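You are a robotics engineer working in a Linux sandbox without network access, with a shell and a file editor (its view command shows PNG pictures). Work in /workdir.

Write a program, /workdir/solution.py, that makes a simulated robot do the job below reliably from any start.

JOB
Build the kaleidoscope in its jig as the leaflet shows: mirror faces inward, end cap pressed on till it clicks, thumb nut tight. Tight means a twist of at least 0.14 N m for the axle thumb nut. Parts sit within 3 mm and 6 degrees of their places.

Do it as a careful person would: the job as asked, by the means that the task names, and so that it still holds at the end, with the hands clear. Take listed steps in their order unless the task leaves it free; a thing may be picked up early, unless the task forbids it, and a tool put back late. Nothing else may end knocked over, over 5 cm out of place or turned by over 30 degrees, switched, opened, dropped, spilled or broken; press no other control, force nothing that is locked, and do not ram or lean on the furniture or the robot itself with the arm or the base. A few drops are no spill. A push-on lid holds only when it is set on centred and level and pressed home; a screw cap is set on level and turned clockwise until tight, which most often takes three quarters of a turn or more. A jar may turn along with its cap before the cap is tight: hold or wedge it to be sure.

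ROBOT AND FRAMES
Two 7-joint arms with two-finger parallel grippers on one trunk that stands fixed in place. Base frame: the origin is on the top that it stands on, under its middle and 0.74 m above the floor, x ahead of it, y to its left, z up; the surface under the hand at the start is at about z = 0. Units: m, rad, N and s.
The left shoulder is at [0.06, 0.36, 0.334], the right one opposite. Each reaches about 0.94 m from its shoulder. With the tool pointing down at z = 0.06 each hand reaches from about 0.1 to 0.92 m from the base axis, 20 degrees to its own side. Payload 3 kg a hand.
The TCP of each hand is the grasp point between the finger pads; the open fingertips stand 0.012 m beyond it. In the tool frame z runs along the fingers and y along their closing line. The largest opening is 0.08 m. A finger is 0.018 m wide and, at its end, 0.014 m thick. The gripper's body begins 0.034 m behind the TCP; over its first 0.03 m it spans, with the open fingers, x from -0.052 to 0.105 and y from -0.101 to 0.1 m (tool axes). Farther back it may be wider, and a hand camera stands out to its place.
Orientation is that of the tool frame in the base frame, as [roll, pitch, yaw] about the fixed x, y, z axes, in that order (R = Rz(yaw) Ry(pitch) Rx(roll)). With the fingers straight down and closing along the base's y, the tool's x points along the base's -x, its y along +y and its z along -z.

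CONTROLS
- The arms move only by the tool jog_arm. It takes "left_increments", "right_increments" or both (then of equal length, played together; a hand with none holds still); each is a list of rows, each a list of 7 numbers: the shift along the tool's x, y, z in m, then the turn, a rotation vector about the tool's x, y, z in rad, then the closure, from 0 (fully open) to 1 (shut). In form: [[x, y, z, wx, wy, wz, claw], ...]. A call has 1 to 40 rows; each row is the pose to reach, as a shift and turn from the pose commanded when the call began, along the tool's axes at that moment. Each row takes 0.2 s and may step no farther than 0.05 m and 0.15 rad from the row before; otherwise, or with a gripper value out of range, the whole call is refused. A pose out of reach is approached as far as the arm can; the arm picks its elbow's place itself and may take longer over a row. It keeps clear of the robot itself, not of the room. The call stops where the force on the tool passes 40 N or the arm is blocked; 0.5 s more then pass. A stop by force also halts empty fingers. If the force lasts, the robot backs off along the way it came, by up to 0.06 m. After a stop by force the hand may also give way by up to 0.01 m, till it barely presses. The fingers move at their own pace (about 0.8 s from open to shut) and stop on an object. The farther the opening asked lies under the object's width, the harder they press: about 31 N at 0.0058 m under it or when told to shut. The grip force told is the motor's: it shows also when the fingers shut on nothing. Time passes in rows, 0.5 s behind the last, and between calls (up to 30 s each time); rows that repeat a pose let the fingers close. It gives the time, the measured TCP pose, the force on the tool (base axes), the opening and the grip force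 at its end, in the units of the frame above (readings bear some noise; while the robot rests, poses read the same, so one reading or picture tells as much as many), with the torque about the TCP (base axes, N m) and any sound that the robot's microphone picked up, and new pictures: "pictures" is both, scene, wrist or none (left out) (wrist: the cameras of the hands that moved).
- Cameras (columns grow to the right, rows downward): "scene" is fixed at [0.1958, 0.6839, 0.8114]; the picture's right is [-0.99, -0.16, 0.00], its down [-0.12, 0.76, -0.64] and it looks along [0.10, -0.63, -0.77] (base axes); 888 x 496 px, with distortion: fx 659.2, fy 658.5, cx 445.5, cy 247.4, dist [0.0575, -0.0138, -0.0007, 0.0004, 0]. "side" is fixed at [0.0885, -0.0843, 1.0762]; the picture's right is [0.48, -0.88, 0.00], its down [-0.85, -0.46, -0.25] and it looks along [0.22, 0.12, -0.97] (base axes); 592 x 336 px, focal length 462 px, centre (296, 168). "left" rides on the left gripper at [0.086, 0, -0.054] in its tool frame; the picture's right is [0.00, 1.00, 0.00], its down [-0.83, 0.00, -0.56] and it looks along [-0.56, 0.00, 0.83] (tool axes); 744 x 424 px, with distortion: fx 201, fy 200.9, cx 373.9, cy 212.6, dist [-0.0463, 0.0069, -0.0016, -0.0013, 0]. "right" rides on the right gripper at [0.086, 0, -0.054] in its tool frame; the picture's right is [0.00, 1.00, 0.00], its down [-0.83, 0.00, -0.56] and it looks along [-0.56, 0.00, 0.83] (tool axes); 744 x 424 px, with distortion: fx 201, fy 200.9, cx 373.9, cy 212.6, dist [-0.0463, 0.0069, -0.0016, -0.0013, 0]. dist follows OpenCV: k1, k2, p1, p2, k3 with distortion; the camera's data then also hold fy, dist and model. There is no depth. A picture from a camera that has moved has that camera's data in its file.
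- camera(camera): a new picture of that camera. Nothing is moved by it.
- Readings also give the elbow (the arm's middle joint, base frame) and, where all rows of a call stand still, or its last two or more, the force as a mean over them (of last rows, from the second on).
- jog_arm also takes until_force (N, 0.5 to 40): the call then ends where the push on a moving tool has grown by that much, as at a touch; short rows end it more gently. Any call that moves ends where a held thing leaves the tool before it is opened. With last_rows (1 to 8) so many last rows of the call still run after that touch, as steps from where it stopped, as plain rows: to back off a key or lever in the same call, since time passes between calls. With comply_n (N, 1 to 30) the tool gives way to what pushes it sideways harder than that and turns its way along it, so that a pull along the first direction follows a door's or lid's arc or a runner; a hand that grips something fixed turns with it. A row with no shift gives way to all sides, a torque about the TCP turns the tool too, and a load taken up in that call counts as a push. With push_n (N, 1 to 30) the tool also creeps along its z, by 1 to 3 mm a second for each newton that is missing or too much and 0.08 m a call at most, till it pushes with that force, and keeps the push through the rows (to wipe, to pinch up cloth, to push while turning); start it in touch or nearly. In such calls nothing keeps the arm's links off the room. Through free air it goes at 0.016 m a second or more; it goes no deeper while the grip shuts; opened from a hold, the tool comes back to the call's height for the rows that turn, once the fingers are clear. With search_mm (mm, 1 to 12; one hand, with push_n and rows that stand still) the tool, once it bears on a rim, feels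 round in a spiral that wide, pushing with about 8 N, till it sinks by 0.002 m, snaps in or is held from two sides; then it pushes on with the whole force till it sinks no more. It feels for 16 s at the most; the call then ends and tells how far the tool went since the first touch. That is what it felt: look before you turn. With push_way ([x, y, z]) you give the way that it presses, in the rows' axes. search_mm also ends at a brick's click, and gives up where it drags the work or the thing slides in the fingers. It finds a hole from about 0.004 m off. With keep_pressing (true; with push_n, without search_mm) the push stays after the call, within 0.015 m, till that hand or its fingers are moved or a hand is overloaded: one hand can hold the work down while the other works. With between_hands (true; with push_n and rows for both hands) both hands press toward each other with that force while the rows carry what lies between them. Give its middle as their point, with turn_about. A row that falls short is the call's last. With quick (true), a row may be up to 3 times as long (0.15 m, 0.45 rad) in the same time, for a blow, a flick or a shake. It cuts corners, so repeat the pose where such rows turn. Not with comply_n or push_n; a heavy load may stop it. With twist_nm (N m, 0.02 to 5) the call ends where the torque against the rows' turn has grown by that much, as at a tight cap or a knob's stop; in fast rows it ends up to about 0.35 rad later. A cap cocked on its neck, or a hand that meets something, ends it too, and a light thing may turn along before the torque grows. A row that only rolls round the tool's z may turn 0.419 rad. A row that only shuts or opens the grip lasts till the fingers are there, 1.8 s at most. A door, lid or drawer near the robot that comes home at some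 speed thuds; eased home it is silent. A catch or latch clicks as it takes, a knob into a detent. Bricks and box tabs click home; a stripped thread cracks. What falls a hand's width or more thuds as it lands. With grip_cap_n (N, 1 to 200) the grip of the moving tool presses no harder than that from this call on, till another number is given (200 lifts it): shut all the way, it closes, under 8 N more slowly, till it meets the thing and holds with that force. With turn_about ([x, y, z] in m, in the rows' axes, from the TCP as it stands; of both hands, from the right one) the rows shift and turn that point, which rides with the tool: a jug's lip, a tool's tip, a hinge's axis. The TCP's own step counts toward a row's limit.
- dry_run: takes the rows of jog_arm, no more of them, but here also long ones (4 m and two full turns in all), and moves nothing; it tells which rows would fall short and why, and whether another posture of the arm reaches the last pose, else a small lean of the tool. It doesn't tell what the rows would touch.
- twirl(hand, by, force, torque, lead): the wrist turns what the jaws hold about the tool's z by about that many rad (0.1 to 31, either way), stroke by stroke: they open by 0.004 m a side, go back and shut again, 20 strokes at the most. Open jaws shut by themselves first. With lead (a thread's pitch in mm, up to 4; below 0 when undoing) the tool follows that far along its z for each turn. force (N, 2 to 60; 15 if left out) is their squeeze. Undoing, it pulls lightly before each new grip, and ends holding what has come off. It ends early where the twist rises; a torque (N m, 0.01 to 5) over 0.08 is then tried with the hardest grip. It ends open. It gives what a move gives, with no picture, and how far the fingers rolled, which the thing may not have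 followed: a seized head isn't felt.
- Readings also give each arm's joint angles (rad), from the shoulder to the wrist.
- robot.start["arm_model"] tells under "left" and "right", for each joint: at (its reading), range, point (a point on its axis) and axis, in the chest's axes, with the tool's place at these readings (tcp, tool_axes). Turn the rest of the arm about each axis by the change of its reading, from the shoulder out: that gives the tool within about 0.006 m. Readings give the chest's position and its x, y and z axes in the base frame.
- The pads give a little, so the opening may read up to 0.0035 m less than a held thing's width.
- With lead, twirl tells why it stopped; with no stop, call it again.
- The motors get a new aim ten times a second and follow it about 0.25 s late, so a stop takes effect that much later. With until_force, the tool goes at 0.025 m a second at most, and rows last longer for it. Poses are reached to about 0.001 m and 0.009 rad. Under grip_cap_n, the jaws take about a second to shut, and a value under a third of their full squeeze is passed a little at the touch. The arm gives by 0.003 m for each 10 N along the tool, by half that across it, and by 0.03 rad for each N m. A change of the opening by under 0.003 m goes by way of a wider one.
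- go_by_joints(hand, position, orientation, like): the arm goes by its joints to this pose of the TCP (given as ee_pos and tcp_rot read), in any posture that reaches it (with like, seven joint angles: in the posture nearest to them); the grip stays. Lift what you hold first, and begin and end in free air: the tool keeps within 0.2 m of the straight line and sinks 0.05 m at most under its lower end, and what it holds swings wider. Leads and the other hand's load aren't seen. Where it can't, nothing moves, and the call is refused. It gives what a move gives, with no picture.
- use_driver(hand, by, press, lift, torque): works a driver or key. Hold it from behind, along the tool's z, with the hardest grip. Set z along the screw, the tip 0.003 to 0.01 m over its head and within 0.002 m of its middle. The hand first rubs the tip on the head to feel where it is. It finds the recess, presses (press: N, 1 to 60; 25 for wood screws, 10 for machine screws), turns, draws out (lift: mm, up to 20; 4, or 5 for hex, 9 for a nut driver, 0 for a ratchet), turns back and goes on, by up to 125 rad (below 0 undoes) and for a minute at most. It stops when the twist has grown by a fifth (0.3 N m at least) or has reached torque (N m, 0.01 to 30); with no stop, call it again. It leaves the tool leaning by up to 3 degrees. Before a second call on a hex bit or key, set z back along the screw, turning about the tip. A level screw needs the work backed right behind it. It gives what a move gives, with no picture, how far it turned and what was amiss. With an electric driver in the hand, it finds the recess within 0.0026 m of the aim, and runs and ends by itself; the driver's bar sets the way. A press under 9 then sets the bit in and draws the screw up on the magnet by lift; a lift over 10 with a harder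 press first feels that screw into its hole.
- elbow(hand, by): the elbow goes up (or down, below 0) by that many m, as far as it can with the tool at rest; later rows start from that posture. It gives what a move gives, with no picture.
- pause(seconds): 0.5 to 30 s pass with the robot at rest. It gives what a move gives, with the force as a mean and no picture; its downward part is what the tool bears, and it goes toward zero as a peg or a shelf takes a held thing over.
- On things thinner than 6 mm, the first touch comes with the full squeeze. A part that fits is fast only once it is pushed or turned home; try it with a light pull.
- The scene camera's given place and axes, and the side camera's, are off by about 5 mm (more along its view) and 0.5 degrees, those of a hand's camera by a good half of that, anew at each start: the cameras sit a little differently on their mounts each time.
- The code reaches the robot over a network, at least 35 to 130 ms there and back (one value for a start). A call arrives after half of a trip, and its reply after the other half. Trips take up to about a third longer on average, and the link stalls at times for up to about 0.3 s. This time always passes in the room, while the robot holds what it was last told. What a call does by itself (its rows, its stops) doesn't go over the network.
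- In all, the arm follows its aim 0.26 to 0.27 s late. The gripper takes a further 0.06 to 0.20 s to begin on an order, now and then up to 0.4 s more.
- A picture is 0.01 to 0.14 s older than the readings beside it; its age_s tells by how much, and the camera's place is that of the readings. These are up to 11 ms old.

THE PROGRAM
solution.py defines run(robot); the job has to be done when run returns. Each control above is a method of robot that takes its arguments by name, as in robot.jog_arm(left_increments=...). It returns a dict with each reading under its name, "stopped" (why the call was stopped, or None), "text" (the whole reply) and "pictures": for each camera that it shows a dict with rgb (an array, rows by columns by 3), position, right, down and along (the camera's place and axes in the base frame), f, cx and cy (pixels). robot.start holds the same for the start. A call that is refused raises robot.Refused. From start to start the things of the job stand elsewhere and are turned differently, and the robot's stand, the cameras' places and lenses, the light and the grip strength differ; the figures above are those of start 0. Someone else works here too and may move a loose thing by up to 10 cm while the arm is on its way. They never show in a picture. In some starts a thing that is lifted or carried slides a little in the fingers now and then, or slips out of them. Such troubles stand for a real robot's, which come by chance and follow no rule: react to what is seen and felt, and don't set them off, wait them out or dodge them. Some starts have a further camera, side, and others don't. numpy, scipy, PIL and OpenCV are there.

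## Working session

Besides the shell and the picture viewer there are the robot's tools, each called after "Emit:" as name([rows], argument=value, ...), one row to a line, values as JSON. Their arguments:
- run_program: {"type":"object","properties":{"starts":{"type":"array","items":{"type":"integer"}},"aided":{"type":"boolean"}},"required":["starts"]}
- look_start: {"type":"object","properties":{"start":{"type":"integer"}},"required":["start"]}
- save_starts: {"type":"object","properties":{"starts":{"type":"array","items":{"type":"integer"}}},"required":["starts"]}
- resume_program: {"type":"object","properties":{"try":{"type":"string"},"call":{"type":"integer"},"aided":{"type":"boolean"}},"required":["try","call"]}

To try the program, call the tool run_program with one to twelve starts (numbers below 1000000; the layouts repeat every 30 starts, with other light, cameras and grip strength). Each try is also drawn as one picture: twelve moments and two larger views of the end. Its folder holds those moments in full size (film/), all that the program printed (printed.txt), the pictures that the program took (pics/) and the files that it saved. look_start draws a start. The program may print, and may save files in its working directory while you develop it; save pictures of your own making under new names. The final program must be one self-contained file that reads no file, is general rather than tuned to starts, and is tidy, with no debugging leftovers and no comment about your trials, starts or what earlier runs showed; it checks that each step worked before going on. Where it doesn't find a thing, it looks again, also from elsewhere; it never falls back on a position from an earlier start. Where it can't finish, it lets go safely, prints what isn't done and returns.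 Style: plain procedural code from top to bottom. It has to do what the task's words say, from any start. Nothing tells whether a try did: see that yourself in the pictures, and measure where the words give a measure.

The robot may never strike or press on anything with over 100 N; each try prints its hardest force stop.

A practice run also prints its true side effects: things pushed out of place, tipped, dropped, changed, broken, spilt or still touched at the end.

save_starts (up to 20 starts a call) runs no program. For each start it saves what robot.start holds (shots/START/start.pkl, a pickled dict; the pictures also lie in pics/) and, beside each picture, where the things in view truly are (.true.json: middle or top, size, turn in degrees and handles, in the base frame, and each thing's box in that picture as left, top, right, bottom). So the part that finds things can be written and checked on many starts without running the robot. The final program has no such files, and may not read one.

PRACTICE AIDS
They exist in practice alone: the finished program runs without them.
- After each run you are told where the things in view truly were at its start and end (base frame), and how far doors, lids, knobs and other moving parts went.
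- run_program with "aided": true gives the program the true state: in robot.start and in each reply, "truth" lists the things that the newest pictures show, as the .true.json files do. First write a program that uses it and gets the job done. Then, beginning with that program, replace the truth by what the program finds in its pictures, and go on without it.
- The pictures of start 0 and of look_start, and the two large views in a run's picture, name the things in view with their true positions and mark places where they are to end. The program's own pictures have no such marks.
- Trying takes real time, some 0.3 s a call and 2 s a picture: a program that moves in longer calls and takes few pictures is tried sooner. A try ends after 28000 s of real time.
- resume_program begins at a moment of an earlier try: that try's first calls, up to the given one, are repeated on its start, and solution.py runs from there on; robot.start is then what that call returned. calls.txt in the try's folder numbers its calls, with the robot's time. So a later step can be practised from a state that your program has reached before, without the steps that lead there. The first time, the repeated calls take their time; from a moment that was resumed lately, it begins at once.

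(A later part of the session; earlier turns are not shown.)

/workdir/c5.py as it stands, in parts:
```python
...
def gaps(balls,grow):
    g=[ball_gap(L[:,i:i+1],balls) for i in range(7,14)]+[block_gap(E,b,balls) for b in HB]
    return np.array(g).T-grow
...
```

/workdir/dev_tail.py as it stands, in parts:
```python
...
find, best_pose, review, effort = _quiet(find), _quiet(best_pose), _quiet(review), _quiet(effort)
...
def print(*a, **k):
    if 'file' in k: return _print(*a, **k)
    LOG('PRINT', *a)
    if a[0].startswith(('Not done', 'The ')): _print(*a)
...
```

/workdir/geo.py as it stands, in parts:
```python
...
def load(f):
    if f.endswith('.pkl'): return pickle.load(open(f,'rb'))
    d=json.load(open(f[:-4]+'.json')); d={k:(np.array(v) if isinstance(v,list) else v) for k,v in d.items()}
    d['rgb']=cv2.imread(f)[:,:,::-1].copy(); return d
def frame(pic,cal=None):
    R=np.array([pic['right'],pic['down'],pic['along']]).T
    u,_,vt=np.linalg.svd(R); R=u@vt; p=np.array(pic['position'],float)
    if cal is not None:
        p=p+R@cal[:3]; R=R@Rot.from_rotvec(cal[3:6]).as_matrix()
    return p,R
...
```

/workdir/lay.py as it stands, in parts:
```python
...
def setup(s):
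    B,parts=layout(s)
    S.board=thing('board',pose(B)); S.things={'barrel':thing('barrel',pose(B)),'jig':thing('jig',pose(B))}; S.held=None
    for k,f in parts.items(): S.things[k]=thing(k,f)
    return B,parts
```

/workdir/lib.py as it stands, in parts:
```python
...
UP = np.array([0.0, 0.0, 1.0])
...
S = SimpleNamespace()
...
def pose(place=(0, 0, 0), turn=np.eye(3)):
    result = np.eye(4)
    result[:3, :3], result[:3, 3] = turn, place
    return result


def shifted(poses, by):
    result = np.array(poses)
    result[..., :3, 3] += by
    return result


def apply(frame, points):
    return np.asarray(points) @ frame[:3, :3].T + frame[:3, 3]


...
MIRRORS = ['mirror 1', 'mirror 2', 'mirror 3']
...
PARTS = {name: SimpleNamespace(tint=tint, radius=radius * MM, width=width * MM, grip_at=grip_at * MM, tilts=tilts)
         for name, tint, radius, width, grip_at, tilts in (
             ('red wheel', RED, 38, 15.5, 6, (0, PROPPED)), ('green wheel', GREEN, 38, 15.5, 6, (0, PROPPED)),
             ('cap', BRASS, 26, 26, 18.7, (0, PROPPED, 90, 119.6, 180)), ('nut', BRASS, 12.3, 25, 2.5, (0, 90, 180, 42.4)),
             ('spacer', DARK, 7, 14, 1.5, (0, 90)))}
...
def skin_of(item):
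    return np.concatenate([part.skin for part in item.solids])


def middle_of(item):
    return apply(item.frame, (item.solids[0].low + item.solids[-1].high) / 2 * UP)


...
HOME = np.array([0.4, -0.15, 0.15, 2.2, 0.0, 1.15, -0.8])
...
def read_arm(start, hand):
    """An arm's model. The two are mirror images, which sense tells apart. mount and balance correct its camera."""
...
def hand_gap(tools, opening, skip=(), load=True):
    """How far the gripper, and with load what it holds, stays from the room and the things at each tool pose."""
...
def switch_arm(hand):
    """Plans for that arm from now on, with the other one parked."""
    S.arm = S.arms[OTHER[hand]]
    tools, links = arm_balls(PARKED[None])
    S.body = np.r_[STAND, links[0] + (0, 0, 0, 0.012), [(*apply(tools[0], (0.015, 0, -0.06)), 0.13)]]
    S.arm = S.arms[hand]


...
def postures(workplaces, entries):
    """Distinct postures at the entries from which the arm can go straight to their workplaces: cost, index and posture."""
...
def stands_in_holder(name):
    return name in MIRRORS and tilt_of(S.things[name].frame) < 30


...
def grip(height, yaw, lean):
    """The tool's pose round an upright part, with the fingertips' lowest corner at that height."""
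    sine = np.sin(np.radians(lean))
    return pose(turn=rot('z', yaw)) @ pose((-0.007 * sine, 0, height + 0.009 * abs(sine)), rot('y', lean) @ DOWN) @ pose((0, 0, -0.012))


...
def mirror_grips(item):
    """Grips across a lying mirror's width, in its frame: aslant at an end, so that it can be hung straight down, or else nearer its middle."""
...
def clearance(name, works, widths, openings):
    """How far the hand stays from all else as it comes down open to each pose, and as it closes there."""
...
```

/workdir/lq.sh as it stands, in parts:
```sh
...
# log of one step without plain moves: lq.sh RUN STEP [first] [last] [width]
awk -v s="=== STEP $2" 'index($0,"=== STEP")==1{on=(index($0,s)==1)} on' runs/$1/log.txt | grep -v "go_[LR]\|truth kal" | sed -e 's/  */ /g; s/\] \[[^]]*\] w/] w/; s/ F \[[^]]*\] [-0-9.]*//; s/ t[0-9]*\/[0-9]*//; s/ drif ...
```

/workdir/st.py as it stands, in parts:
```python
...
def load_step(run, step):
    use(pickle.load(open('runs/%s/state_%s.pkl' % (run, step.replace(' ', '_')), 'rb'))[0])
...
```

View /workdir/v/a.png

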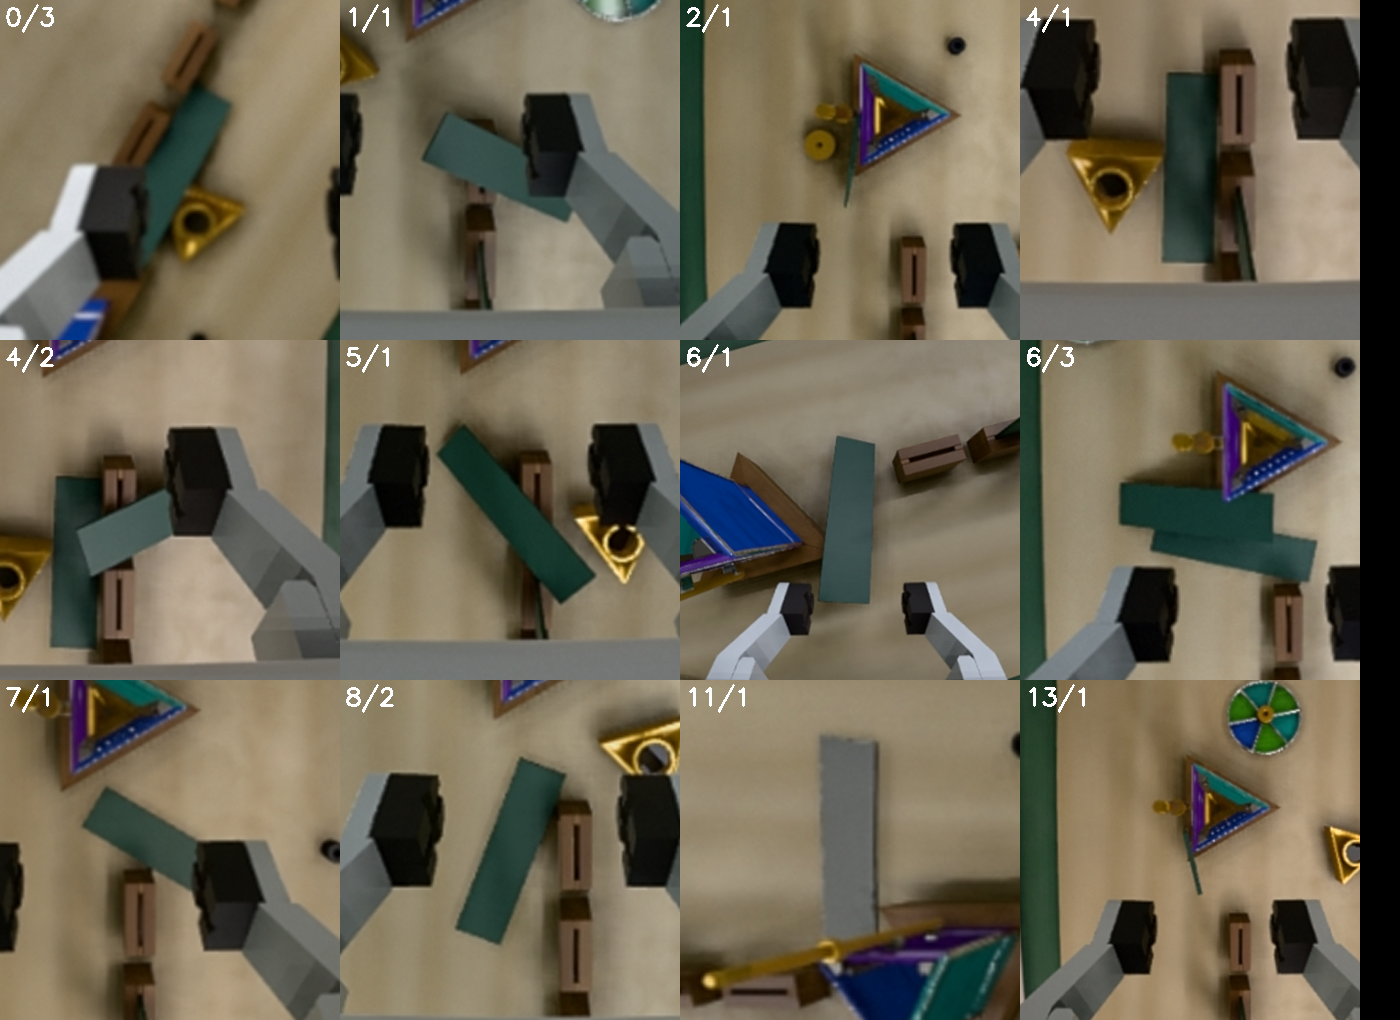

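```bash
cd /workdir && cat > m3.py <<'E'
from st import *
import sys
cases=pickle.load(open('cases_043.pkl','rb'))
nxt={'mirror 1':'mirror 2','mirror 2':'mirror 3'}
for run,name,ok,pn in cases:
    tag=run[9:]+'/'+name[-1]
    if tag not in sys.argv[1:]: continue
    if name in nxt: load_step(run,nxt[name])
    else: continue
    it=S.things[name]; print(tag,'mid rel',(middle_of(it)-S.board.frame[:3,3])*1000,'normal',it.frame[:3,0],'long',it.frame[:3,2])
    for alone in (0,1):
        if alone:
            for m in MIRRORS:
                if m!=name and stands_in_holder(m): del S.things[m]
        grips,widths=mirror_grips(it); gaps=clearance(name,it.frame@grips,widths,widths+.012)
        if not alone: print((gaps.reshape(2,-1)*1000).round().astype(int))
        out=''
        for hand in ('right','left'): switch_arm(hand); S.q=HOME; out+=' %s %.1f'%(hand,effort(name))
        print('   alone',alone,(gaps>.003).sum(),out)
E
python m3.py 4/1 4/2 5/1 6/1 7/1 8/2 11/1
```

```text
4/1 mid rel [  7.93 183.22  13.  ] normal [0. 0. 1.] long [-0.03 -1.    0.  ]
[[ -6  -4  -4  -3  -3 -12  -5  -5  -4  -4  -4 -19  -6  -4  -3  -4 -14 -19  -7  -7  -7 -16 -18 -20]
 [-14 -16 -20 -19 -16 -20 -18 -18 -19 -19 -18 -19 -19 -18 -17 -16 -18 -20 -18 -16 -18 -19 -18 -14]]
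   alone 0 0  right inf left inf
   alone 1 0  right inf left inf
4/2 mid rel [  7.8  176.    19.22] normal [-0.02  0.19  0.98] long [-0.05 -0.98  0.19]
[[ -6  -6  -5  -5  -5  -5  -5  -5  -5  -4  -4  -4  -4  -4  -4  -4  -4  -4  -5  -5  -5  -5  -5  -5]
 [-12 -13 -19 -18 -19  -5 -15 -18 -18 -18 -17  -5 -17 -18 -18 -14  -5  -3 -20 -20 -12  -5  -5  -5]]
   alone 0 0  right inf left inf
   alone 1 0  right inf left inf
5/1 mid rel [-13.73 161.78  13.  ] normal [-0.  0.  1.] long [ 0.64 -0.77  0.  ]
[[-17 -11 -10 -18 -18 -18 -10  -6 -14 -18 -18 -14  -7 -11 -18 -18 -18 -15 -13 -10 -18 -17 -12 -20]
 [-15 -17 -19 -19 -18 -20 -19 -19 -20 -16 -18 -18 -20 -20 -18 -19 -18 -13 -19 -18 -19 -19 -14 -16]]
   alone 0 0  right inf left inf
   alone 1 0  right inf left inf
6/1 mid rel [ 2.75 63.62 33.01] normal [-0.17  0.29  0.94] long [-0.91  0.31 -0.26]
[[-14  -6  -8 -12 -15 -12 -11  -9 -11 -16 -15  -5 -15 -11 -14 -14 -11  -9 -11 -14 -14  -7 -11 -12]
 [ -2  -7 -20 -19 -15 -13  -9 -13 -18 -16 -12 -13 -14 -20 -20 -13 -13 -12 -20 -20 -15 -12 -11  -9]]
   alone 0 0  right inf left inf
   alone 1 0  right inf left inf
7/1 mid rel [-16.58  78.91  13.  ] normal [ 0. -0.  1.] long [-0.86  0.52  0.  ]
[[  0  -6 -12 -16 -16  -3  -6 -10 -14 -16 -12  -3 -13 -13 -16 -12  -3  -5 -16 -16 -12  -3  -3 -17]
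 [-14 -15 -18 -18 -16 -17 -14 -19 -19 -17 -16 -14 -19 -20 -20 -17 -16  -2 -20 -19 -20 -16  -2  -3]]
   alone 0 0  right inf left inf
   alone 1 0  right inf left inf
8/2 mid rel [ 21.66 141.49  13.  ] normal [0. 0. 1.] long [-0.36 -0.93  0.  ]
[[-18 -16  -5  -4  -4  -4 -16 -10  -3  -3  -3  -3  -7  -5  -4  -5  -5  -5  -7  -6  -4  -3  -3  -3]
 [-16 -19 -18 -10   0  -2 -18 -20 -16  -3  -2  -3 -18 -16  -8  -2  -3  -1  -9  -5  -3  -3  -3  -6]]
   alone 0 0  right inf left inf
   alone 1 2  right 2.7 left 3.4
11/1 mid rel [59.47 79.97 15.51] normal [-0.03 -0.08 -1.  ] long [ 0.99 -0.14 -0.02]
[[ -9   1   1   1   1   1   0   1   1   1   1   1   1   1   1   1   1  -8   1   1   1   1  -7 -16]
 [-13 -18 -18 -17 -19 -17 -18 -18 -17 -18 -19 -12 -17 -14 -19 -20 -15  -8 -17 -20 -18 -12  -8   1]]
   alone 0 0  right inf left inf
   alone 1 0  right inf left inf
```

```bash
cd /workdir && cat > q14.py <<'E'
import pickle,time,sys
from lay import *
np.set_printoptions(precision=2, suppress=True, linewidth=220)
st=pickle.load(open('shots/0/start.pkl','rb'))
S.arms={h:read_arm(st,h) for h in ('left','right')}; S.seated=[]; S.failures=Counter(); S.held_name=None
s,name=int(sys.argv[1]),sys.argv[2]
B,parts=setup(s); it=S.things[name]; print(B,middle_of(it),it.frame[:3,2])
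for k in list(PARTS):
    if k!=name: S.things.pop(k,None)
skin=apply(it.frame,skin_of(it)); top=skin[:,2].max(); low=skin[:,2].min(); w=PARTS[name].width
for label,h,opening,offs in (('grip',low+.002,w+.012,(0,)),('sweep',low+.002,w+.054,(.021,-.021)),('sweep80',low+.002,.08,(.034-w/2,w/2-.034)),('top shut',top,0.0,(0,)),('top open',top,.08,(.047,-.047))):
  opening=min(opening,.08)
  for hand in ('right','left'):
    switch_arm(hand); S.q=HOME; S.width=.04; res=[]
    for lean in (-25,0,20,38,45,55,65):
        c=[(yaw,o) for yaw in range(0,360,15) for o in offs]
        works=np.array([pose((*middle_of(it)[:2],h))@grip(0,yaw,lean)@pose((0,o,0)) for yaw,o in c])
        gaps=np.min([hand_gap(shifted(works,z*UP),opening,(name,)) for z in (0,.02,.04,.06)],0)
        good=np.flatnonzero(gaps>.003); ok={}
        for k in range(0,len(good),10):
            ch=good[k:k+10]
            for cost,i,q in postures(works[ch],shifted(works[ch],.06*UP)): ok.setdefault(c[ch[i]],cost)
        if ok: res.append('L%d:%d/%d %.1f y%d'%(lean,len(ok),len(good),min(ok.values()),min(ok,key=ok.get)[0]))
    print(label,hand,res,flush=True)
E
python q14.py 3 spacer > /tmp/a.txt & python q14.py 15 nut > /tmp/b.txt; wait; cat /tmp/a.txt /tmp/b.txt
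```

```text
[ 0.37 -0.13  0.  ] [ 0.19 -0.33  0.01] [0. 0. 1.]
grip right []
grip left []
sweep right []
sweep left []
sweep80 right []
sweep80 left []
top shut right []
top shut left ['L-25:2/2 0.3 y195']
top open right ['L45:1/1 1.0 y0']
top open left ['L-25:3/3 0.2 y195', 'L45:1/1 0.7 y0']
[ 0.32 -0.13  0.  ] [ 0.14 -0.43  0.01] [1. 0. 0.]
grip right []
grip left []
sweep right []
sweep left []
sweep80 right []
sweep80 left []
top shut right []
top shut left []
top open right ['L45:2/2 1.2 y345', 'L55:7/7 0.9 y300']
top open left []
```

```bash
cd /workdir && awk '/DROP mirror 1/{on=1} /RESULT mirror 1/{on=0} on' runs/043_start1/log.txt | grep -v "go_[LR]\|truth kal\|REFUSED" | sed -e 's/  */ /g; s/\] \[[^]]*\] w/] w/; s/ F \[[^]]*\] [-0-9.]*//; s/ t[0-9]*\/[0-9]*//; s/ drift.*//; s/.head pan, tilt.: \[[^]]*\]//; s/ {} //; s/stopped in row [0-9]* ([a-z]* hand)//' -e "s/{'until_force': \([0-9.]*\)}/u\1/" | cut -c1-125 | sed -n '14,110p'
```

```text
 find mirror 1 True 0.91 2 (array([379.1 , 26.59, 46.64]), 84)
 effort mirror 1 right 0.77
 47 jogR [372.8 -36.8 217.4] w44.1 
 51 PIC 11
 fit fallen mirror 0.60 144 moved [-0.63 2.07 1.23 -2.64 -1.88 -0.14] at [379.34 24.21 45.98] 
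 54 PIC 12
 fit fallen mirror 0.79 310 moved [ 6. 0.41 -2.5 -1.04 11.36 1.22] at [376.35 24.85 51.73] 
 best_pose 0.94 tilt 108
PRINT mirror 1: the mirror 1 does not lie as it did
> get_clear
 56 jogR [288.6 72.5 105.6] w44.1 
> pick mirror 1
 effort mirror 1 right 4.95
 effort mirror 1 left 4.87
 57 jogR [288.7 72.5 105.6] w44.1 
 63 PIC 13
 fit fallen mirror 1.00 194 moved [-0.44 0.3 -0.04 -0.06 -0.71 -3.07] at [282.32 84.44 16.02] 
 66 PIC 14
 fit fallen mirror 1.00 384 moved [ 0.04 -0.03 0.1 -0.03 0.1 -0.38] at [282.2 84.46 16.02] 
 best_pose 0.94 tilt 72
 68 jogR [364.8 30.1 85.4] w44.1 u4 
 70 PIC 15
 fit fallen mirror 1.00 256 moved [ 0.55 -0.12 0.11 0.02 0.06 -0.23] at [281.85 84.41 16.47] 
 71 jogR [363.7 28.6 61.5] w44.1 u4 
 72 jogR [364.7 28.9 56.1] w44.1 u2 
 73 jogR [364.6 28.9 56.2] w30.7 
 74 jogR [365.4 30.4 115.7] w30.7 u10 
 76 PIC 16
 fit fallen mirror 1.00 152 moved [-0.23 0.23 -0.27 -0.8 -0.24 -0.49] at [379.24 22.83 114.64] 
> put_down
 78 PIC 17
 fit fallen mirror 1.00 152 moved [ 0.01 -0.02 -0. 0.01 0.02 -0.1 ] at [379.25 22.85 114.65] 
 88 PIC 18
 89 jogR [ 515.7 -221. 29.4] w30.7 u2 STOP : touch
 90 jogR [ 515.7 -221. 29.4] w45.1 
 91 jogR [ 515.8 -221.2 80.7] w45.1 u12 
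 93 PIC 19
 find mirror 1 True 0.99 1 (array([ 409.28, -219.76, 13. ]), 90)
> pick mirror 1
 effort mirror 1 right 4.39
 effort mirror 1 left 4.64
 94 jogR [ 515.8 -221.2 80.6] w44.1 
 97 PIC 20
 fit fallen mirror 1.00 228 moved [ 0. 0.26 0.11 -0.03 0. -0. ] at [ 409.17 -219.51 13. ] 
 100 PIC 21
 fit fallen mirror 1.00 446 moved [0. 0.03 0.03 0.04 0. 0. ] at [ 409.14 -219.48 13. ] 
 best_pose 0.99 tilt 90
 102 jogR [ 517.3 -220.5 53.3] w44.1 u4 
 104 PIC 22
 fit fallen mirror 0.95 296 moved [-0. 0.03 -0.07 0. -0. 0. ] at [ 409.22 -219.45 13. ] 
 105 jogR [ 515. -220.8 28.7] w44.1 u4 
 106 jogR [ 515.8 -220.6 24.2] w44.1 u2 STOP : touch
 107 jogR [ 515.8 -220.7 24.2] w30.9 
 108 jogR [ 515.9 -220.9 84.2] w30.9 u10 
 110 PIC 23
 fit fallen mirror 0.98 108 moved [ 0.44 0.1 0.34 -0.04 0.05 0.3 ] at [ 531.75 -221.11 74.14] 
> put_down
 112 PIC 24
 fit fallen mirror 0.98 106 moved [-0.07 -0.01 0.2 0.01 -0.05 0.21] at [ 531.85 -221.11 73.97] 
 115 PIC 25
 116 jogR [ 515.1 -219. 24.4] w30.9 u2 STOP : touch
 117 jogR [ 514. -219.3 24.4] w45.0 
 118 jogR [ 514.9 -221. 75. ] w45.0 u12 
 120 PIC 26
 find mirror 1 True 0.99 1 (array([ 408.35, -219.02, 13. ]), 90)
> pick mirror 1
 effort mirror 1 right 4.38
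 effort mirror 1 left 4.64
 121 jogR [ 514.9 -221. 74.9] w45.0 
 124 PIC 27
 fit fallen mirror 1.00 228 moved [ 0. -0.08 0.09 0.02 -0. 0. ] at [ 408.26 -219.1 13. ] 
 127 PIC 28
 fit fallen mirror 1.00 446 moved [0. 0.06 0.11 0.03 0. 0. ] at [ 408.15 -219.04 13. ] 
 best_pose 0.99 tilt 90
 129 jogR [ 515.3 -219. 52.7] w45.0 u4 
 131 PIC 29
 fit fallen mirror 1.00 302 moved [ 0. 0.11 -0.03 -0.03 -0. -0. ] at [ 408.18 -218.92 13. ] 
 132 jogR [ 515.2 -218.6 27.3] w45.0 u4 
 133 jogR [ 515.2 -218.6 24.3] w45.0 u2 STOP : touch
 134 jogR [ 515.2 -218.7 24.3] w30.6 
 135 jogR [ 514. -218.9 84. ] w30.6 u10 
 137 PIC 30
 fit fallen mirror 0.99 108 moved [ 0.62 -0.09 0.29 0.08 0.09 -0.11] at [ 529.27 -218.85 73.22] 
> put_down
 139 PIC 31
 fit fallen mirror 1.00 108 moved [-0.08 -0. 0.07 0. -0.01 -0.07] at [ 529.34 -218.85 73.15] 
 142 PIC 32
 143 jogR [ 516.2 -220. 24.4] w30.6 u2 STOP : touch
 144 jogR [ 515.1 -221.4 24.3] w44.9 
 145 jogR [ 514.1 -219.7 74.9] w44.9 u12 
 147 PIC 33
 find mirror 1 True 0.99 1 (array([ 407.69, -221.3 , 13. ]), 90)
> pick mirror 1
 effort mirror 1 right 4.38
 effort mirror 1 left 4.64
 148 jogR [ 514.1 -219.7 74.9] w44.9 
 151 PIC 34
```

```bash
cd /workdir && cat dev.json && echo && cat build.sh && wc src/*.py && cat src/a_head.py src/b_shapes.py src/c_plan.py
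```

```text
{"exp":"x_inject.py","drop":["mirror"],"until":"mirror 3","time":250}

#!/bin/bash
cd /workdir
cat src/[a-z]_*.py > lib.py
if [ "$1" = final ]; then grep -v 'S\.dbg' lib.py > solution.py; else cat lib.py dev_tail.py > solution.py; fi
python -m py_compile solution.py
   68   181  1612 src/a_head.py
  101   777  5624 src/b_shapes.py
  257  1900 14284 src/c_plan.py
  141   635  5272 src/d_move.py
  187  1356 10570 src/e_see.py
  177  1414 10268 src/f_find.py
  170   926  7052 src/g_look.py
  248  1722 12914 src/h_hand.py
  250  1273 10417 src/i_job.py
 1599 10184 78013 total
"""Builds the kaleidoscope in its jig, one hand at a time, guided by that hand's camera and by touch."""
from collections import Counter
from itertools import product
from types import SimpleNamespace

import cv2
import numpy as np
from scipy.ndimage import gaussian_filter1d, maximum_filter1d
from scipy.spatial.transform import Rotation

MM = 0.001
UP = np.array([0.0, 0.0, 1.0])
DOWN = np.diag([-1.0, 1.0, -1.0])

# What the program has learnt so far in this run.
S = SimpleNamespace()


# ---------------------------------------------------------------- poses (4 x 4 matrices)

def rot(axis, degrees):
    return Rotation.from_euler(axis, degrees, degrees=True).as_matrix()


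def pose(place=(0, 0, 0), turn=np.eye(3)):
    result = np.eye(4)
    result[:3, :3], result[:3, 3] = turn, place
    return result


def shifted(poses, by):
    result = np.array(poses)
    result[..., :3, 3] += by
    return result


def apply(frame, points):
    return np.asarray(points) @ frame[:3, :3].T + frame[:3, 3]


def inverse(frames):
    return np.linalg.inv(frames)


def rotvec(turn):
    return Rotation.from_matrix(turn).as_rotvec()


def spin(vector):
    return Rotation.from_rotvec(vector).as_matrix()


def yaw_of(frame):
    return np.degrees(np.arctan2(frame[1, 0], frame[0, 0]))


def heading_of(frame):
    """The direction that a frame's z axis leans in."""
    return np.degrees(np.arctan2(frame[1, 2], frame[0, 2]))


def tilt_of(frame):
    return np.degrees(np.arccos(np.clip(frame[..., 2, 2], -1, 1)))


def unit(vector):
    return vector / (np.linalg.norm(vector, axis=-1, keepdims=True) + 1e-12)


# ---------------------------------------------------------------- shapes (given in mm)

def ring(radius, corners=24, first=0):
    angles = np.radians(first + np.arange(corners) * 360 / corners)
    return radius * np.c_[np.cos(angles), np.sin(angles)]


def triangle(inradius, blunt=0.1):
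    """One side faces +x, the apex -x. The corners are cut back by blunt."""
    half = (np.sqrt(3) * inradius - blunt * 2 / np.sqrt(3))
    return np.concatenate([np.array([[inradius, -half], [inradius, half]]) @ rot('z', turn)[:2, :2].T for turn in (0, 120, 240)])


def oblong(x0, x1, y0, y1):
    return np.array([[x0, y0], [x1, y0], [x1, y1], [x0, y1]], float)


def solid(outline, low, high, tint=None):
    """An upright convex prism. tint weighs red, green and blue so that it outshines what lies behind it."""
    outline, low, high = np.array(outline) * MM, low * MM, high * MM
    sides = np.roll(outline, -1, 0) - outline
    normals = unit(np.c_[sides[:, 1], -sides[:, 0]])
    planes = np.r_[np.c_[normals, np.zeros(len(normals)), (normals * outline).sum(1)], [[0, 0, 1, high], [0, 0, -1, -low]]]
    rim = np.concatenate([corner + np.outer(np.arange(0, 1, 1 / np.ceil(np.linalg.norm(side) / 0.01)), side)
                          for corner, side in zip(outline, sides)])
    levels = np.linspace(low, high, int((high - low) / 0.012) + 2)
    lid = (rim[::2] + outline.mean(0)) / 2
    skin = np.concatenate([np.c_[rim, np.full(len(rim), z)] for z in levels] + [np.c_[lid, np.full(len(lid), high)]])
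    return SimpleNamespace(outline=outline, low=low, high=high, round=len(outline) > 8, planes=planes, rim=rim, skin=skin, tint=tint)


def wheel(pane_tint, hub_tint):
    return [solid(ring(38), 0, 3.3), solid(ring(35.5), 4.1, 4.3, pane_tint), solid(ring(7.75), 4.3, 14.2, hub_tint), solid(ring(2.6), 14.2, 14.3, DARK)]


BOARD_HALF, BOARD_TOP = np.array([0.165, 0.36]), 0.012
AXLE, AXLE_TIP = np.array([0.023, 0.0, 0.0]), 0.2005
# Pictures are balanced so that the board has this colour.
WOOD = np.array([1.15, 1.03, 0.82])
DARK, BRASS, RED, GREEN, GREY = (-0.6, -0.6, -0.6), (0.7, 0.05, -1.05), (0.8, -0.3, -0.5), (-0.8, 0.6, 0.2), (-0.9, 0, 1.25)
HOLDERS = [(-20, y) for y in (130, 195, 260)]
MIRRORS = ['mirror 1', 'mirror 2', 'mirror 3']
# A mirror's frame is at one end, with x out of its dark back.
MIRROR_FOOT = np.array([0, 0, -0.122])
OTHER_END = pose(MIRROR_FOOT, rot('x', 180))
MIRROR_FACE = np.array([(0.001, y, z) for y in (-0.009, 0, 0.009) for z in np.arange(-0.11, 0, 0.02)])
SHAPES = {
    'board': [solid(oblong(-165, 165, -360, 360), 0, 11.3), solid(oblong(-165, 165, -360, 360), 11.8, 12, (1, 0, 0))],
    'jig': [solid(triangle(28.4), 12, 42.5, DARK)] + [solid(oblong(-10, 10, -23, 23) + place, 12, 36) for place in HOLDERS],
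    'barrel': [solid(triangle(16.45, 2.6), 12, 122.5, (-0.7, 0, 0.7)), solid(ring(4.5, 6) + (23, 0), 100, 151),
               solid(ring(2.3) + (23, 0), 151, 200.5, BRASS)],
    'mirror': [solid(oblong(-1, 1, -16, 16), -122, 0, (-0.8, 0.1, -0.8))],
    'fallen mirror': [solid(oblong(-1, 1, -16, 16), -122, 0, GREY)],
    'cap': [solid(triangle(16.7), 0, 17.3, BRASS), solid(ring(12.9), 17.3, 24), solid(ring(10.2), 24, 24.1, GREY)],
    'red wheel': wheel((0.4, -0.2, -0.8), None),
    'green wheel': wheel((-1, 0.25, 0.1), BRASS),
    'spacer': [solid(ring(6.85), 0, 10, DARK)],
    'nut': [solid(ring(2.3), -0.1, 0, DARK), solid(ring(6.5), 0, 5.2, BRASS), solid(ring(12.2), 5.2, 14.3, BRASS), solid(ring(2.3), 14.3, 14.4, DARK)],
}
# The other loose parts, the easiest to find first: tint, radius, the width and the height at which the fingertips take them,
# and the tilts in degrees at which they may come to rest. PROPPED is the tilt of one that lies on an edge or on something else.
PROPPED = 16
PARTS = {name: SimpleNamespace(tint=tint, radius=radius * MM, width=width * MM, grip_at=grip_at * MM, tilts=tilts)
         for name, tint, radius, width, grip_at, tilts in (
             ('red wheel', RED, 38, 15.5, 6, (0, PROPPED)), ('green wheel', GREEN, 38, 15.5, 6, (0, PROPPED)),
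             ('cap', BRASS, 26, 26, 18.7, (0, PROPPED, 90, 119.6, 180)), ('nut', BRASS, 12.3, 25, 2.5, (0, 90, 180, 42.4)),
             ('spacer', DARK, 7, 14, 1.5, (0, 90)))}


def thing(kind, frame, doubt=(1, 1, 0, 0, 0, 0)):
    """doubt tells how unsure its place is along and about each of the base's axes, compared with the others."""
    return SimpleNamespace(kind=kind, frame=frame, solids=SHAPES[kind], doubt=np.array(doubt))


def skin_of(item):
    return np.concatenate([part.skin for part in item.solids])


def middle_of(item):
    return apply(item.frame, (item.solids[0].low + item.solids[-1].high) / 2 * UP)


def radius_of(name):
    return PARTS[name].radius if name in PARTS else 0.06


def laid(item, place):
    """A thing's frame when it is moved so that its middle is over a place and its lowest point level with that."""
    return shifted(item.frame, np.subtract(place, (*middle_of(item)[:2], apply(item.frame, skin_of(item))[:, 2].min())))


def hand_blocks(opening):
    """The gripper as boxes in the tool frame, each a pair of opposite corners; the two fingertips come first."""
    side = opening / 2 / MM
    blocks = [[(-9, way * side, -8), (9, way * (side + 14), 12)] for way in (1, -1)]
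    blocks += [[(-11, way * side, -36), (11, way * (side + 26), -8)] for way in (1, -1)]
    blocks += [[(-21, -103, -64), (21, 103, -33)], [(-30, -99, -102), (30, 99, -62)],
               [(-55, -21, -105), (-20, 21, -42)], [(68, -23, -70), (106, 23, -42)], [(20, -23, -120), (115, 23, -64)]]
    return np.sort(np.array(blocks, float), axis=1) * MM


# ---------------------------------------------------------------- the arm and what it must keep clear of

# Balls (x, y, z, radius) round the two arm bases, with the margin that the robot keeps from them, and round the post between them.
STAND = np.array([(0.064, y, z, r) for y in (-0.354, 0.354) for z, r in ((0.02, 0.081), (0.08, 0.094), (0.13, 0.092), (0.26, 0.075), (0.33, 0.075))]
                 + [(0.06, y, 0.02, 0.08) for y in (-0.31, 0.31)] + [(0.02, 0, 0.04, 0.08), (0.01, 0, 0.12, 0.06)]
                 + [(0.02 - 0.2 * z, 0, z, 0.03) for z in np.arange(0.2, 1.0, 0.04)])
# The side wall, the back wall and the leaflet as planes (normal, offset) in the board's frame.
ROOM = np.array([(0, 1, 0, -0.59), (-1, 0, 0, -0.41), (-0.866, 0, 0.5, -0.156)])
BOARD_RIM = np.c_[SHAPES['board'][0].rim, np.full(len(SHAPES['board'][0].rim), BOARD_TOP - 0.003)]
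CORNERS = np.array(list(product((0, 1), repeat=3)))
# How much of the usual distance from its end stops each joint needs; the elbow's angle does not drift.
NEED = np.array([1, 1, 1, 0.4, 1, 1, 1])
HOME = np.array([0.4, -0.15, 0.15, 2.2, 0.0, 1.15, -0.8])
OTHER = {'left': 'right', 'right': 'left'}
PARKED = np.array([0.55, -0.4, 0, 1.1, 0, 1.1, -0.8])


def read_arm(start, hand):
    """An arm's model. The two are mirror images, which sense tells apart. mount and balance correct its camera."""
    model, chest = start['arm_model'][hand], np.array(start['chest position'])
    low, high = np.array(model['range']).T
    return SimpleNamespace(hand=hand, at=np.array(model['at']), low=low, high=high, sense=np.sign(model['axis'][0][2]),
                           point=np.array(model['point']) + chest, axis=unit(np.array(model['axis'])),
                           tool=pose(np.array(model['tcp']) + chest, spin(rotvec(np.array(model['tool_axes']).T))),
                           mount=np.eye(4), balance=np.ones(3), calibrated=False, refused=[])


def chain(q):
    """The tool's pose, the joints' places and the joints' axes for each posture in q."""
    turn, shift = np.tile(np.eye(3), (len(q), 1, 1)), np.zeros((len(q), 3))
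    points, axes = np.empty((2, len(q), 7, 3))
    for i, (point, axis) in enumerate(zip(S.arm.point, S.arm.axis)):
        points[:, i], axes[:, i] = turn @ point + shift, turn @ axis
        turn = turn @ spin(np.outer(q[:, i] - S.arm.at[i], axis))
        shift = points[:, i] - turn @ point
    frames = np.tile(np.eye(4), (len(q), 1, 1))
    frames[:, :3, :3], frames[:, :3, 3] = turn, shift
    return frames @ S.arm.tool, points, axes


def follow(q, goals, rounds, margin=0.0):
    """Brings postures to their tool poses by the least joint motion, as the arm does. Also gives the misses."""
    for left in range(rounds, -1, -1):
        tool, points, axes = chain(q)
        miss = np.c_[goals[..., :3, 3] - tool[:, :3, 3], 0.3 * rotvec(goals[..., :3, :3] @ tool[:, :3, :3].transpose(0, 2, 1))]
        if left:
            jacobian = np.concatenate([np.cross(axes, tool[:, None, :3, 3] - points), 0.3 * axes], 2)
            step = (jacobian @ np.linalg.solve(jacobian.transpose(0, 2, 1) @ jacobian + 1e-4 * np.eye(6), miss[..., None]))[..., 0]
            q = np.clip(q + step / np.maximum(1, np.abs(step).max(1, keepdims=True) / 0.4), S.arm.low + margin, S.arm.high - margin)
    return q, np.linalg.norm(miss, axis=1)


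def between(first, last, share):
    """Poses on the straight way from first to last."""
    result = shifted(first, share * (last[..., :3, 3] - first[..., :3, 3]))
    result[..., :3, :3] = first[..., :3, :3] @ spin(share * rotvec(np.swapaxes(first[..., :3, :3], -1, -2) @ last[..., :3, :3]))
    return result


def floor_at(points, border):
    inside = (np.abs(apply(inverse(S.board.frame), points)[..., :2]) < BOARD_HALF + border).all(-1)
    return np.where(inside, BOARD_TOP, 0.0)


def room_gap(points):
    return (apply(inverse(S.board.frame), points) @ ROOM[:, :3].T - ROOM[:, 3]).min(-1)


def obstacles(skip=()):
    """All that stands about, as balls (x, y, z, radius)."""
    points = [apply(item.frame, skin_of(item)) for name, item in S.things.items() if name not in skip]
    points.append(apply(S.board.frame, BOARD_RIM))
    return np.concatenate([S.body] + [np.c_[p, np.zeros(len(p))] for p in points])


def block_gap(frames, block, balls):
    """How far a box, given in each of the frames, stays from the balls."""
    local = (balls[..., :3] - frames[:, None, :3, 3]) @ frames[:, :3, :3]
    beyond = np.abs(local - block.mean(0)) - (block[1] - block[0]) / 2
    return (np.linalg.norm(np.maximum(beyond, 0), axis=-1) + np.minimum(beyond.max(-1), 0) - balls[..., 3]).min(-1)


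def hand_gap(tools, opening, skip=(), load=True):
    """How far the gripper, and with load what it holds, stays from the room and the things at each tool pose."""
    balls, places = obstacles(skip), tools[:, :3, 3]
    outside = np.maximum(places.min(0, initial=9) - balls[:, :3], balls[:, :3] - places.max(0, initial=-9)).max(1) - balls[:, 3]
    balls = balls[(outside < 0.19) | (balls[:, 3] > 0)]
    blocks = [(tools, block) for block in hand_blocks(opening)]
    if load and S.held:
        skin = skin_of(S.held)
        blocks.append((tools @ S.grip, np.array([skin.min(0), skin.max(0)])))
    gap = np.full(len(tools), np.inf)
    for index, (frames, block) in enumerate(blocks):
        corners = block[CORNERS, np.arange(3)] @ frames[:, :3, :3].transpose(0, 2, 1) + frames[:, None, :3, 3]
        height = corners[..., 2] - floor_at(corners, 0.002) + (0.003 if index < 2 else 0)
        gap = np.minimum.reduce([gap, height.min(1), room_gap(corners).min(1), block_gap(frames, block, balls)])
    return gap


def arm_balls(q):
    """The tool's pose in each posture, and balls round the links: two at the shoulder, two on the upper arm, and on to the hand."""
    tools, p, a = chain(q)
    a[:, [2, 4, 5, 6]] *= S.arm.sense
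    shoulder, elbow, wrist, knuckle = p[:, 1], p[:, 3], p[:, 4], p[:, 6] - 0.107 * a[:, 6]
    links = [(shoulder + 0.072 * a[:, 1], 0.057), (shoulder - 0.072 * a[:, 1], 0.057),
             (shoulder + 0.14 * a[:, 2], 0.06), (shoulder + 0.22 * a[:, 2], 0.06),
             (elbow + 0.056 * a[:, 3], 0.06), (elbow - 0.056 * a[:, 3], 0.06),
             (wrist - 0.3 * a[:, 4], 0.06), (wrist - 0.21 * a[:, 4], 0.06),
             (wrist - 0.12 * a[:, 4] + 0.07 * a[:, 5], 0.04), (wrist + 0.075 * a[:, 5], 0.057), (wrist, 0.057),
             (knuckle - 0.035 * a[:, 6], 0.05), (knuckle + 0.02 * a[:, 6], 0.05), (knuckle + 0.08 * a[:, 6], 0.048)]
    return tools, np.stack([np.c_[centre, np.full(len(q), radius)] for centre, radius in links], 1)


def ball_gap(some, others):
    """How far balls stay from other balls, for each posture."""
    some, others = some[..., :, None, :], others[..., None, :, :]
    return (np.linalg.norm(some[..., :3] - others[..., :3], axis=-1) - some[..., 3] - others[..., 3]).min((-1, -2))


def arm_gap(q):
    """How far the arm's links stay from the room, the things and the robot itself in each posture."""
    tools, links = arm_balls(q)
    balls = obstacles()
    balls = np.r_[S.body, balls[(balls[:, 3] == 0) & (balls[:, 2] > 0.1)][::2]]
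    off_base = S.body[np.abs(S.body[:, 1] - S.arm.point[0, 1]) > 0.1]
    gaps = [(np.minimum(room_gap(links[:, 2:, :3]), links[:, 2:, 2] - 0.04) - links[:, 2:, 3]).min(1),
            ball_gap(links[:, 2:8], off_base), ball_gap(links[:, 8:], balls), ball_gap(links[:, 7:], links[:, :2]) - 0.024]
    return np.min(gaps + [block_gap(tools, block, links[:, :4]) - 0.005 for block in hand_blocks(0.08)[4:]], axis=0)


def switch_arm(hand):
    """Plans for that arm from now on, with the other one parked."""
    S.arm = S.arms[OTHER[hand]]
    tools, links = arm_balls(PARKED[None])
    S.body = np.r_[STAND, links[0] + (0, 0, 0, 0.012), [(*apply(tools[0], (0.015, 0, -0.06)), 0.13)]]
    S.arm = S.arms[hand]


def joint_room(q):
    return (np.minimum(q - S.arm.low, S.arm.high - q) / NEED).min(-1)


def trace(q, goals):
    """Where straight moves take the postures q, with the least gap and the least joint travel left on the way."""
    first = chain(q)[0]
    goals = np.broadcast_to(goals, first.shape)
    length = np.linalg.norm(goals[:, :3, 3] - first[:, :3, 3], axis=1) + 0.2 * np.linalg.norm(rotvec((inverse(first) @ goals)[:, :3, :3]), axis=1)
    gap, room = np.full((2, len(q)), np.inf)
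    for share in np.linspace(0, 1, int(length.max() / 0.025) + 2)[1:]:
        q, miss = follow(q, between(first, goals, share), 2)
        gap = np.minimum(gap, np.where(miss < 0.003, arm_gap(q), np.inf))
        room = np.minimum(room, np.where(miss < 0.003, joint_room(q), -1))
    return q, gap, room


def postures(workplaces, entries):
    """Distinct postures at the entries from which the arm can go straight to their workplaces: cost, index and posture."""
    seeds, owners, random = [], [], np.random.default_rng(len(S.arm.refused))
    for index, goal in enumerate(workplaces):
        bearing = S.arm.sense * np.arctan2(*(goal[:2, 3] - S.arm.point[0, :2])[::-1])
        roll = bearing - S.arm.sense * np.radians(yaw_of(goal)) + np.pi
        seeds.append(S.q)
        for swivel, flip in product((-1.1, -0.5, 0.1, 0.6, 1.2), (-2.4, -1.2, 0.0, 1.2, 2.4)):
            seeds.append([bearing - swivel, 0.1, swivel, 2.2, flip, 0.9, (roll + flip + 3.9) % (2 * np.pi) - 3.9])
        seeds += list(random.uniform(S.arm.low, S.arm.high, (300 // len(workplaces) ** 2, 7)) * (0.5, 1, 0.8, 1, 0.7, 1, 1))
        owners += [index] * (len(seeds) - len(owners))
    owners = np.array(owners)
    q, _ = follow(np.array(seeds), workplaces[owners], 14, margin=0.35 * NEED)
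    q, miss = follow(q, workplaces[owners], 14, margin=0.12 * NEED)
    q, owners = q[miss < 0.001], owners[miss < 0.001]
    if not len(q):
        return []
    gap_there = arm_gap(q)
    q, gap, room = trace(q, entries[owners])
    gap = np.minimum(gap, gap_there)
    cost = (40 * np.maximum(0.035 - gap, 0) + 3 * np.maximum(0.3 - room, 0)
            + 0.15 * np.abs(q - S.q).max(1) + 0.2 * np.abs(q - HOME)[:, [2, 4]].sum(1) + np.maximum(np.abs(q[:, 0]) - 1.6, 0))
    result = []
    for i in np.argsort(cost):
        if gap[i] > 0.009 and room[i] > 0.07 and all(np.abs(q[i] - other).max() > 0.25 for other in S.arm.refused + [r[2] for r in result]):
            result.append((cost[i], owners[i], q[i]))
    return result


def joint_way(first, last):
    return first + np.linspace(0, 1, int(np.abs(last - first).max() / 0.05) + 2)[:, None] * (last - first)


def way_is_clear(first, last, opening):
    """Whether the arm may go by its joints between two postures."""
    way = joint_way(first, last)
    if any(np.abs(way[1:] - refused).max(1).min() < 0.08 for refused in S.arm.refused) or arm_gap(way).min() < 0.005:
        return False
    gaps = hand_gap(chain(way)[0], opening)
    return gaps.min() > min(0.02, gaps[0] - 0.002, gaps[-1] - 0.002)


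def raised(q, opening):
    """The postures that are passed in lifting the tool straight up, and those of them from which it may swing away."""
    passed, tool = [q], chain(q[None])[0]
    free = [hand_gap(tool, opening)[0]]
    for lift in (0.05, 0.1, 0.16, 0.24):
        higher, gap, room = trace(passed[-1][None], shifted(tool, lift * UP))
        gaps = hand_gap(np.concatenate([shifted(tool, z * UP) for z in np.arange(0, lift + 0.01, 0.01)]), opening)
        if gap[0] < 0.003 or room[0] < 0.04 or gaps.min() < min(0.003, gaps[0] - 0.001):
            break
        passed.append(higher[0])
        free.append(gaps[-1])
    return passed, [i for i, gap in enumerate(free) if gap >= min(0.012, max(free))]


def winding_way(first, last, opening, patience):
    """The postures between two others on a way that is found by growing a tree of clear moves from each at random, or None."""
    random, trees = np.random.default_rng(0), [[[first]], [[last]]]
    for turn in range(patience):
        own, other = trees[turn % 2], trees[1 - turn % 2]
        target = np.clip(random.normal((own[0][0] + HOME) / 2, 0.9), S.arm.low + 0.15, S.arm.high - 0.15)
        path = min(own, key=lambda path: np.linalg.norm(path[-1] - target))
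        q = path[-1] + random.uniform(0.2, 0.9) * unit(target - path[-1])
        before, after = hand_gap(chain(np.array([path[-1], q]))[0], opening)
        if after > min(before + 0.003, 0.03) and joint_room(q) > 0.1 and way_is_clear(path[-1], q, opening):
            own.append(path + [q])
            for meeting in sorted(other, key=lambda path: np.linalg.norm(path[-1] - q))[:2]:
                if way_is_clear(q, meeting[-1], opening):
                    return (own[-1] + meeting[::-1])[::-1 if turn % 2 else 1][1:-1]
    return None


def route(goal, patience):
    """The postures to pass on the lowest clear route to a posture, or None. With patience it may be a winding one."""
    opening = max(S.width, 0.01)
    (starts, free_starts), (ends, free_ends) = raised(S.q, opening), raised(goal, opening)
    pairs = sorted(product(free_starts, free_ends), key=sum)
    for i, j in pairs:
        if way_is_clear(starts[i], ends[j], opening):
            return starts[1:i + 1] + ends[j::-1]
    for (i, j), via in product(pairs[::-1][:6], (HOME, HOME + (0.3, -0.2, 0, -0.3, 0, 0.4, 0))):
        via = np.r_[via[:6], (starts[i][6] + ends[j][6]) / 2]
        if way_is_clear(starts[i], via, opening) and way_is_clear(via, ends[j], opening):
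            return starts[1:i + 1] + [via] + ends[j::-1]
    i, j = pairs[-1]
    middle = winding_way(starts[i], ends[j], opening, patience)
    return middle and starts[1:i + 1] + middle + ends[j::-1]


def options_for(workplaces, entries, costs, limit):
    """Ways to serve one of the workplaces at a cost under the limit, the best first: cost, index and the posture at the entry."""
    order = [index for index in np.argsort(costs, kind='stable') if costs[index] < limit]
    options = []
    for first in range(0, len(order), 10):
        chunk = np.array(order[first:first + 10])
        if options and options[0][0] < costs[chunk[0]] + 0.4:
            break
        options += [(cost + costs[chunk[i]], chunk[i], q) for cost, i, q in postures(workplaces[chunk], entries[chunk])]
        options.sort(key=lambda option: option[0])
    return [option for option in options if option[0] < limit]
```

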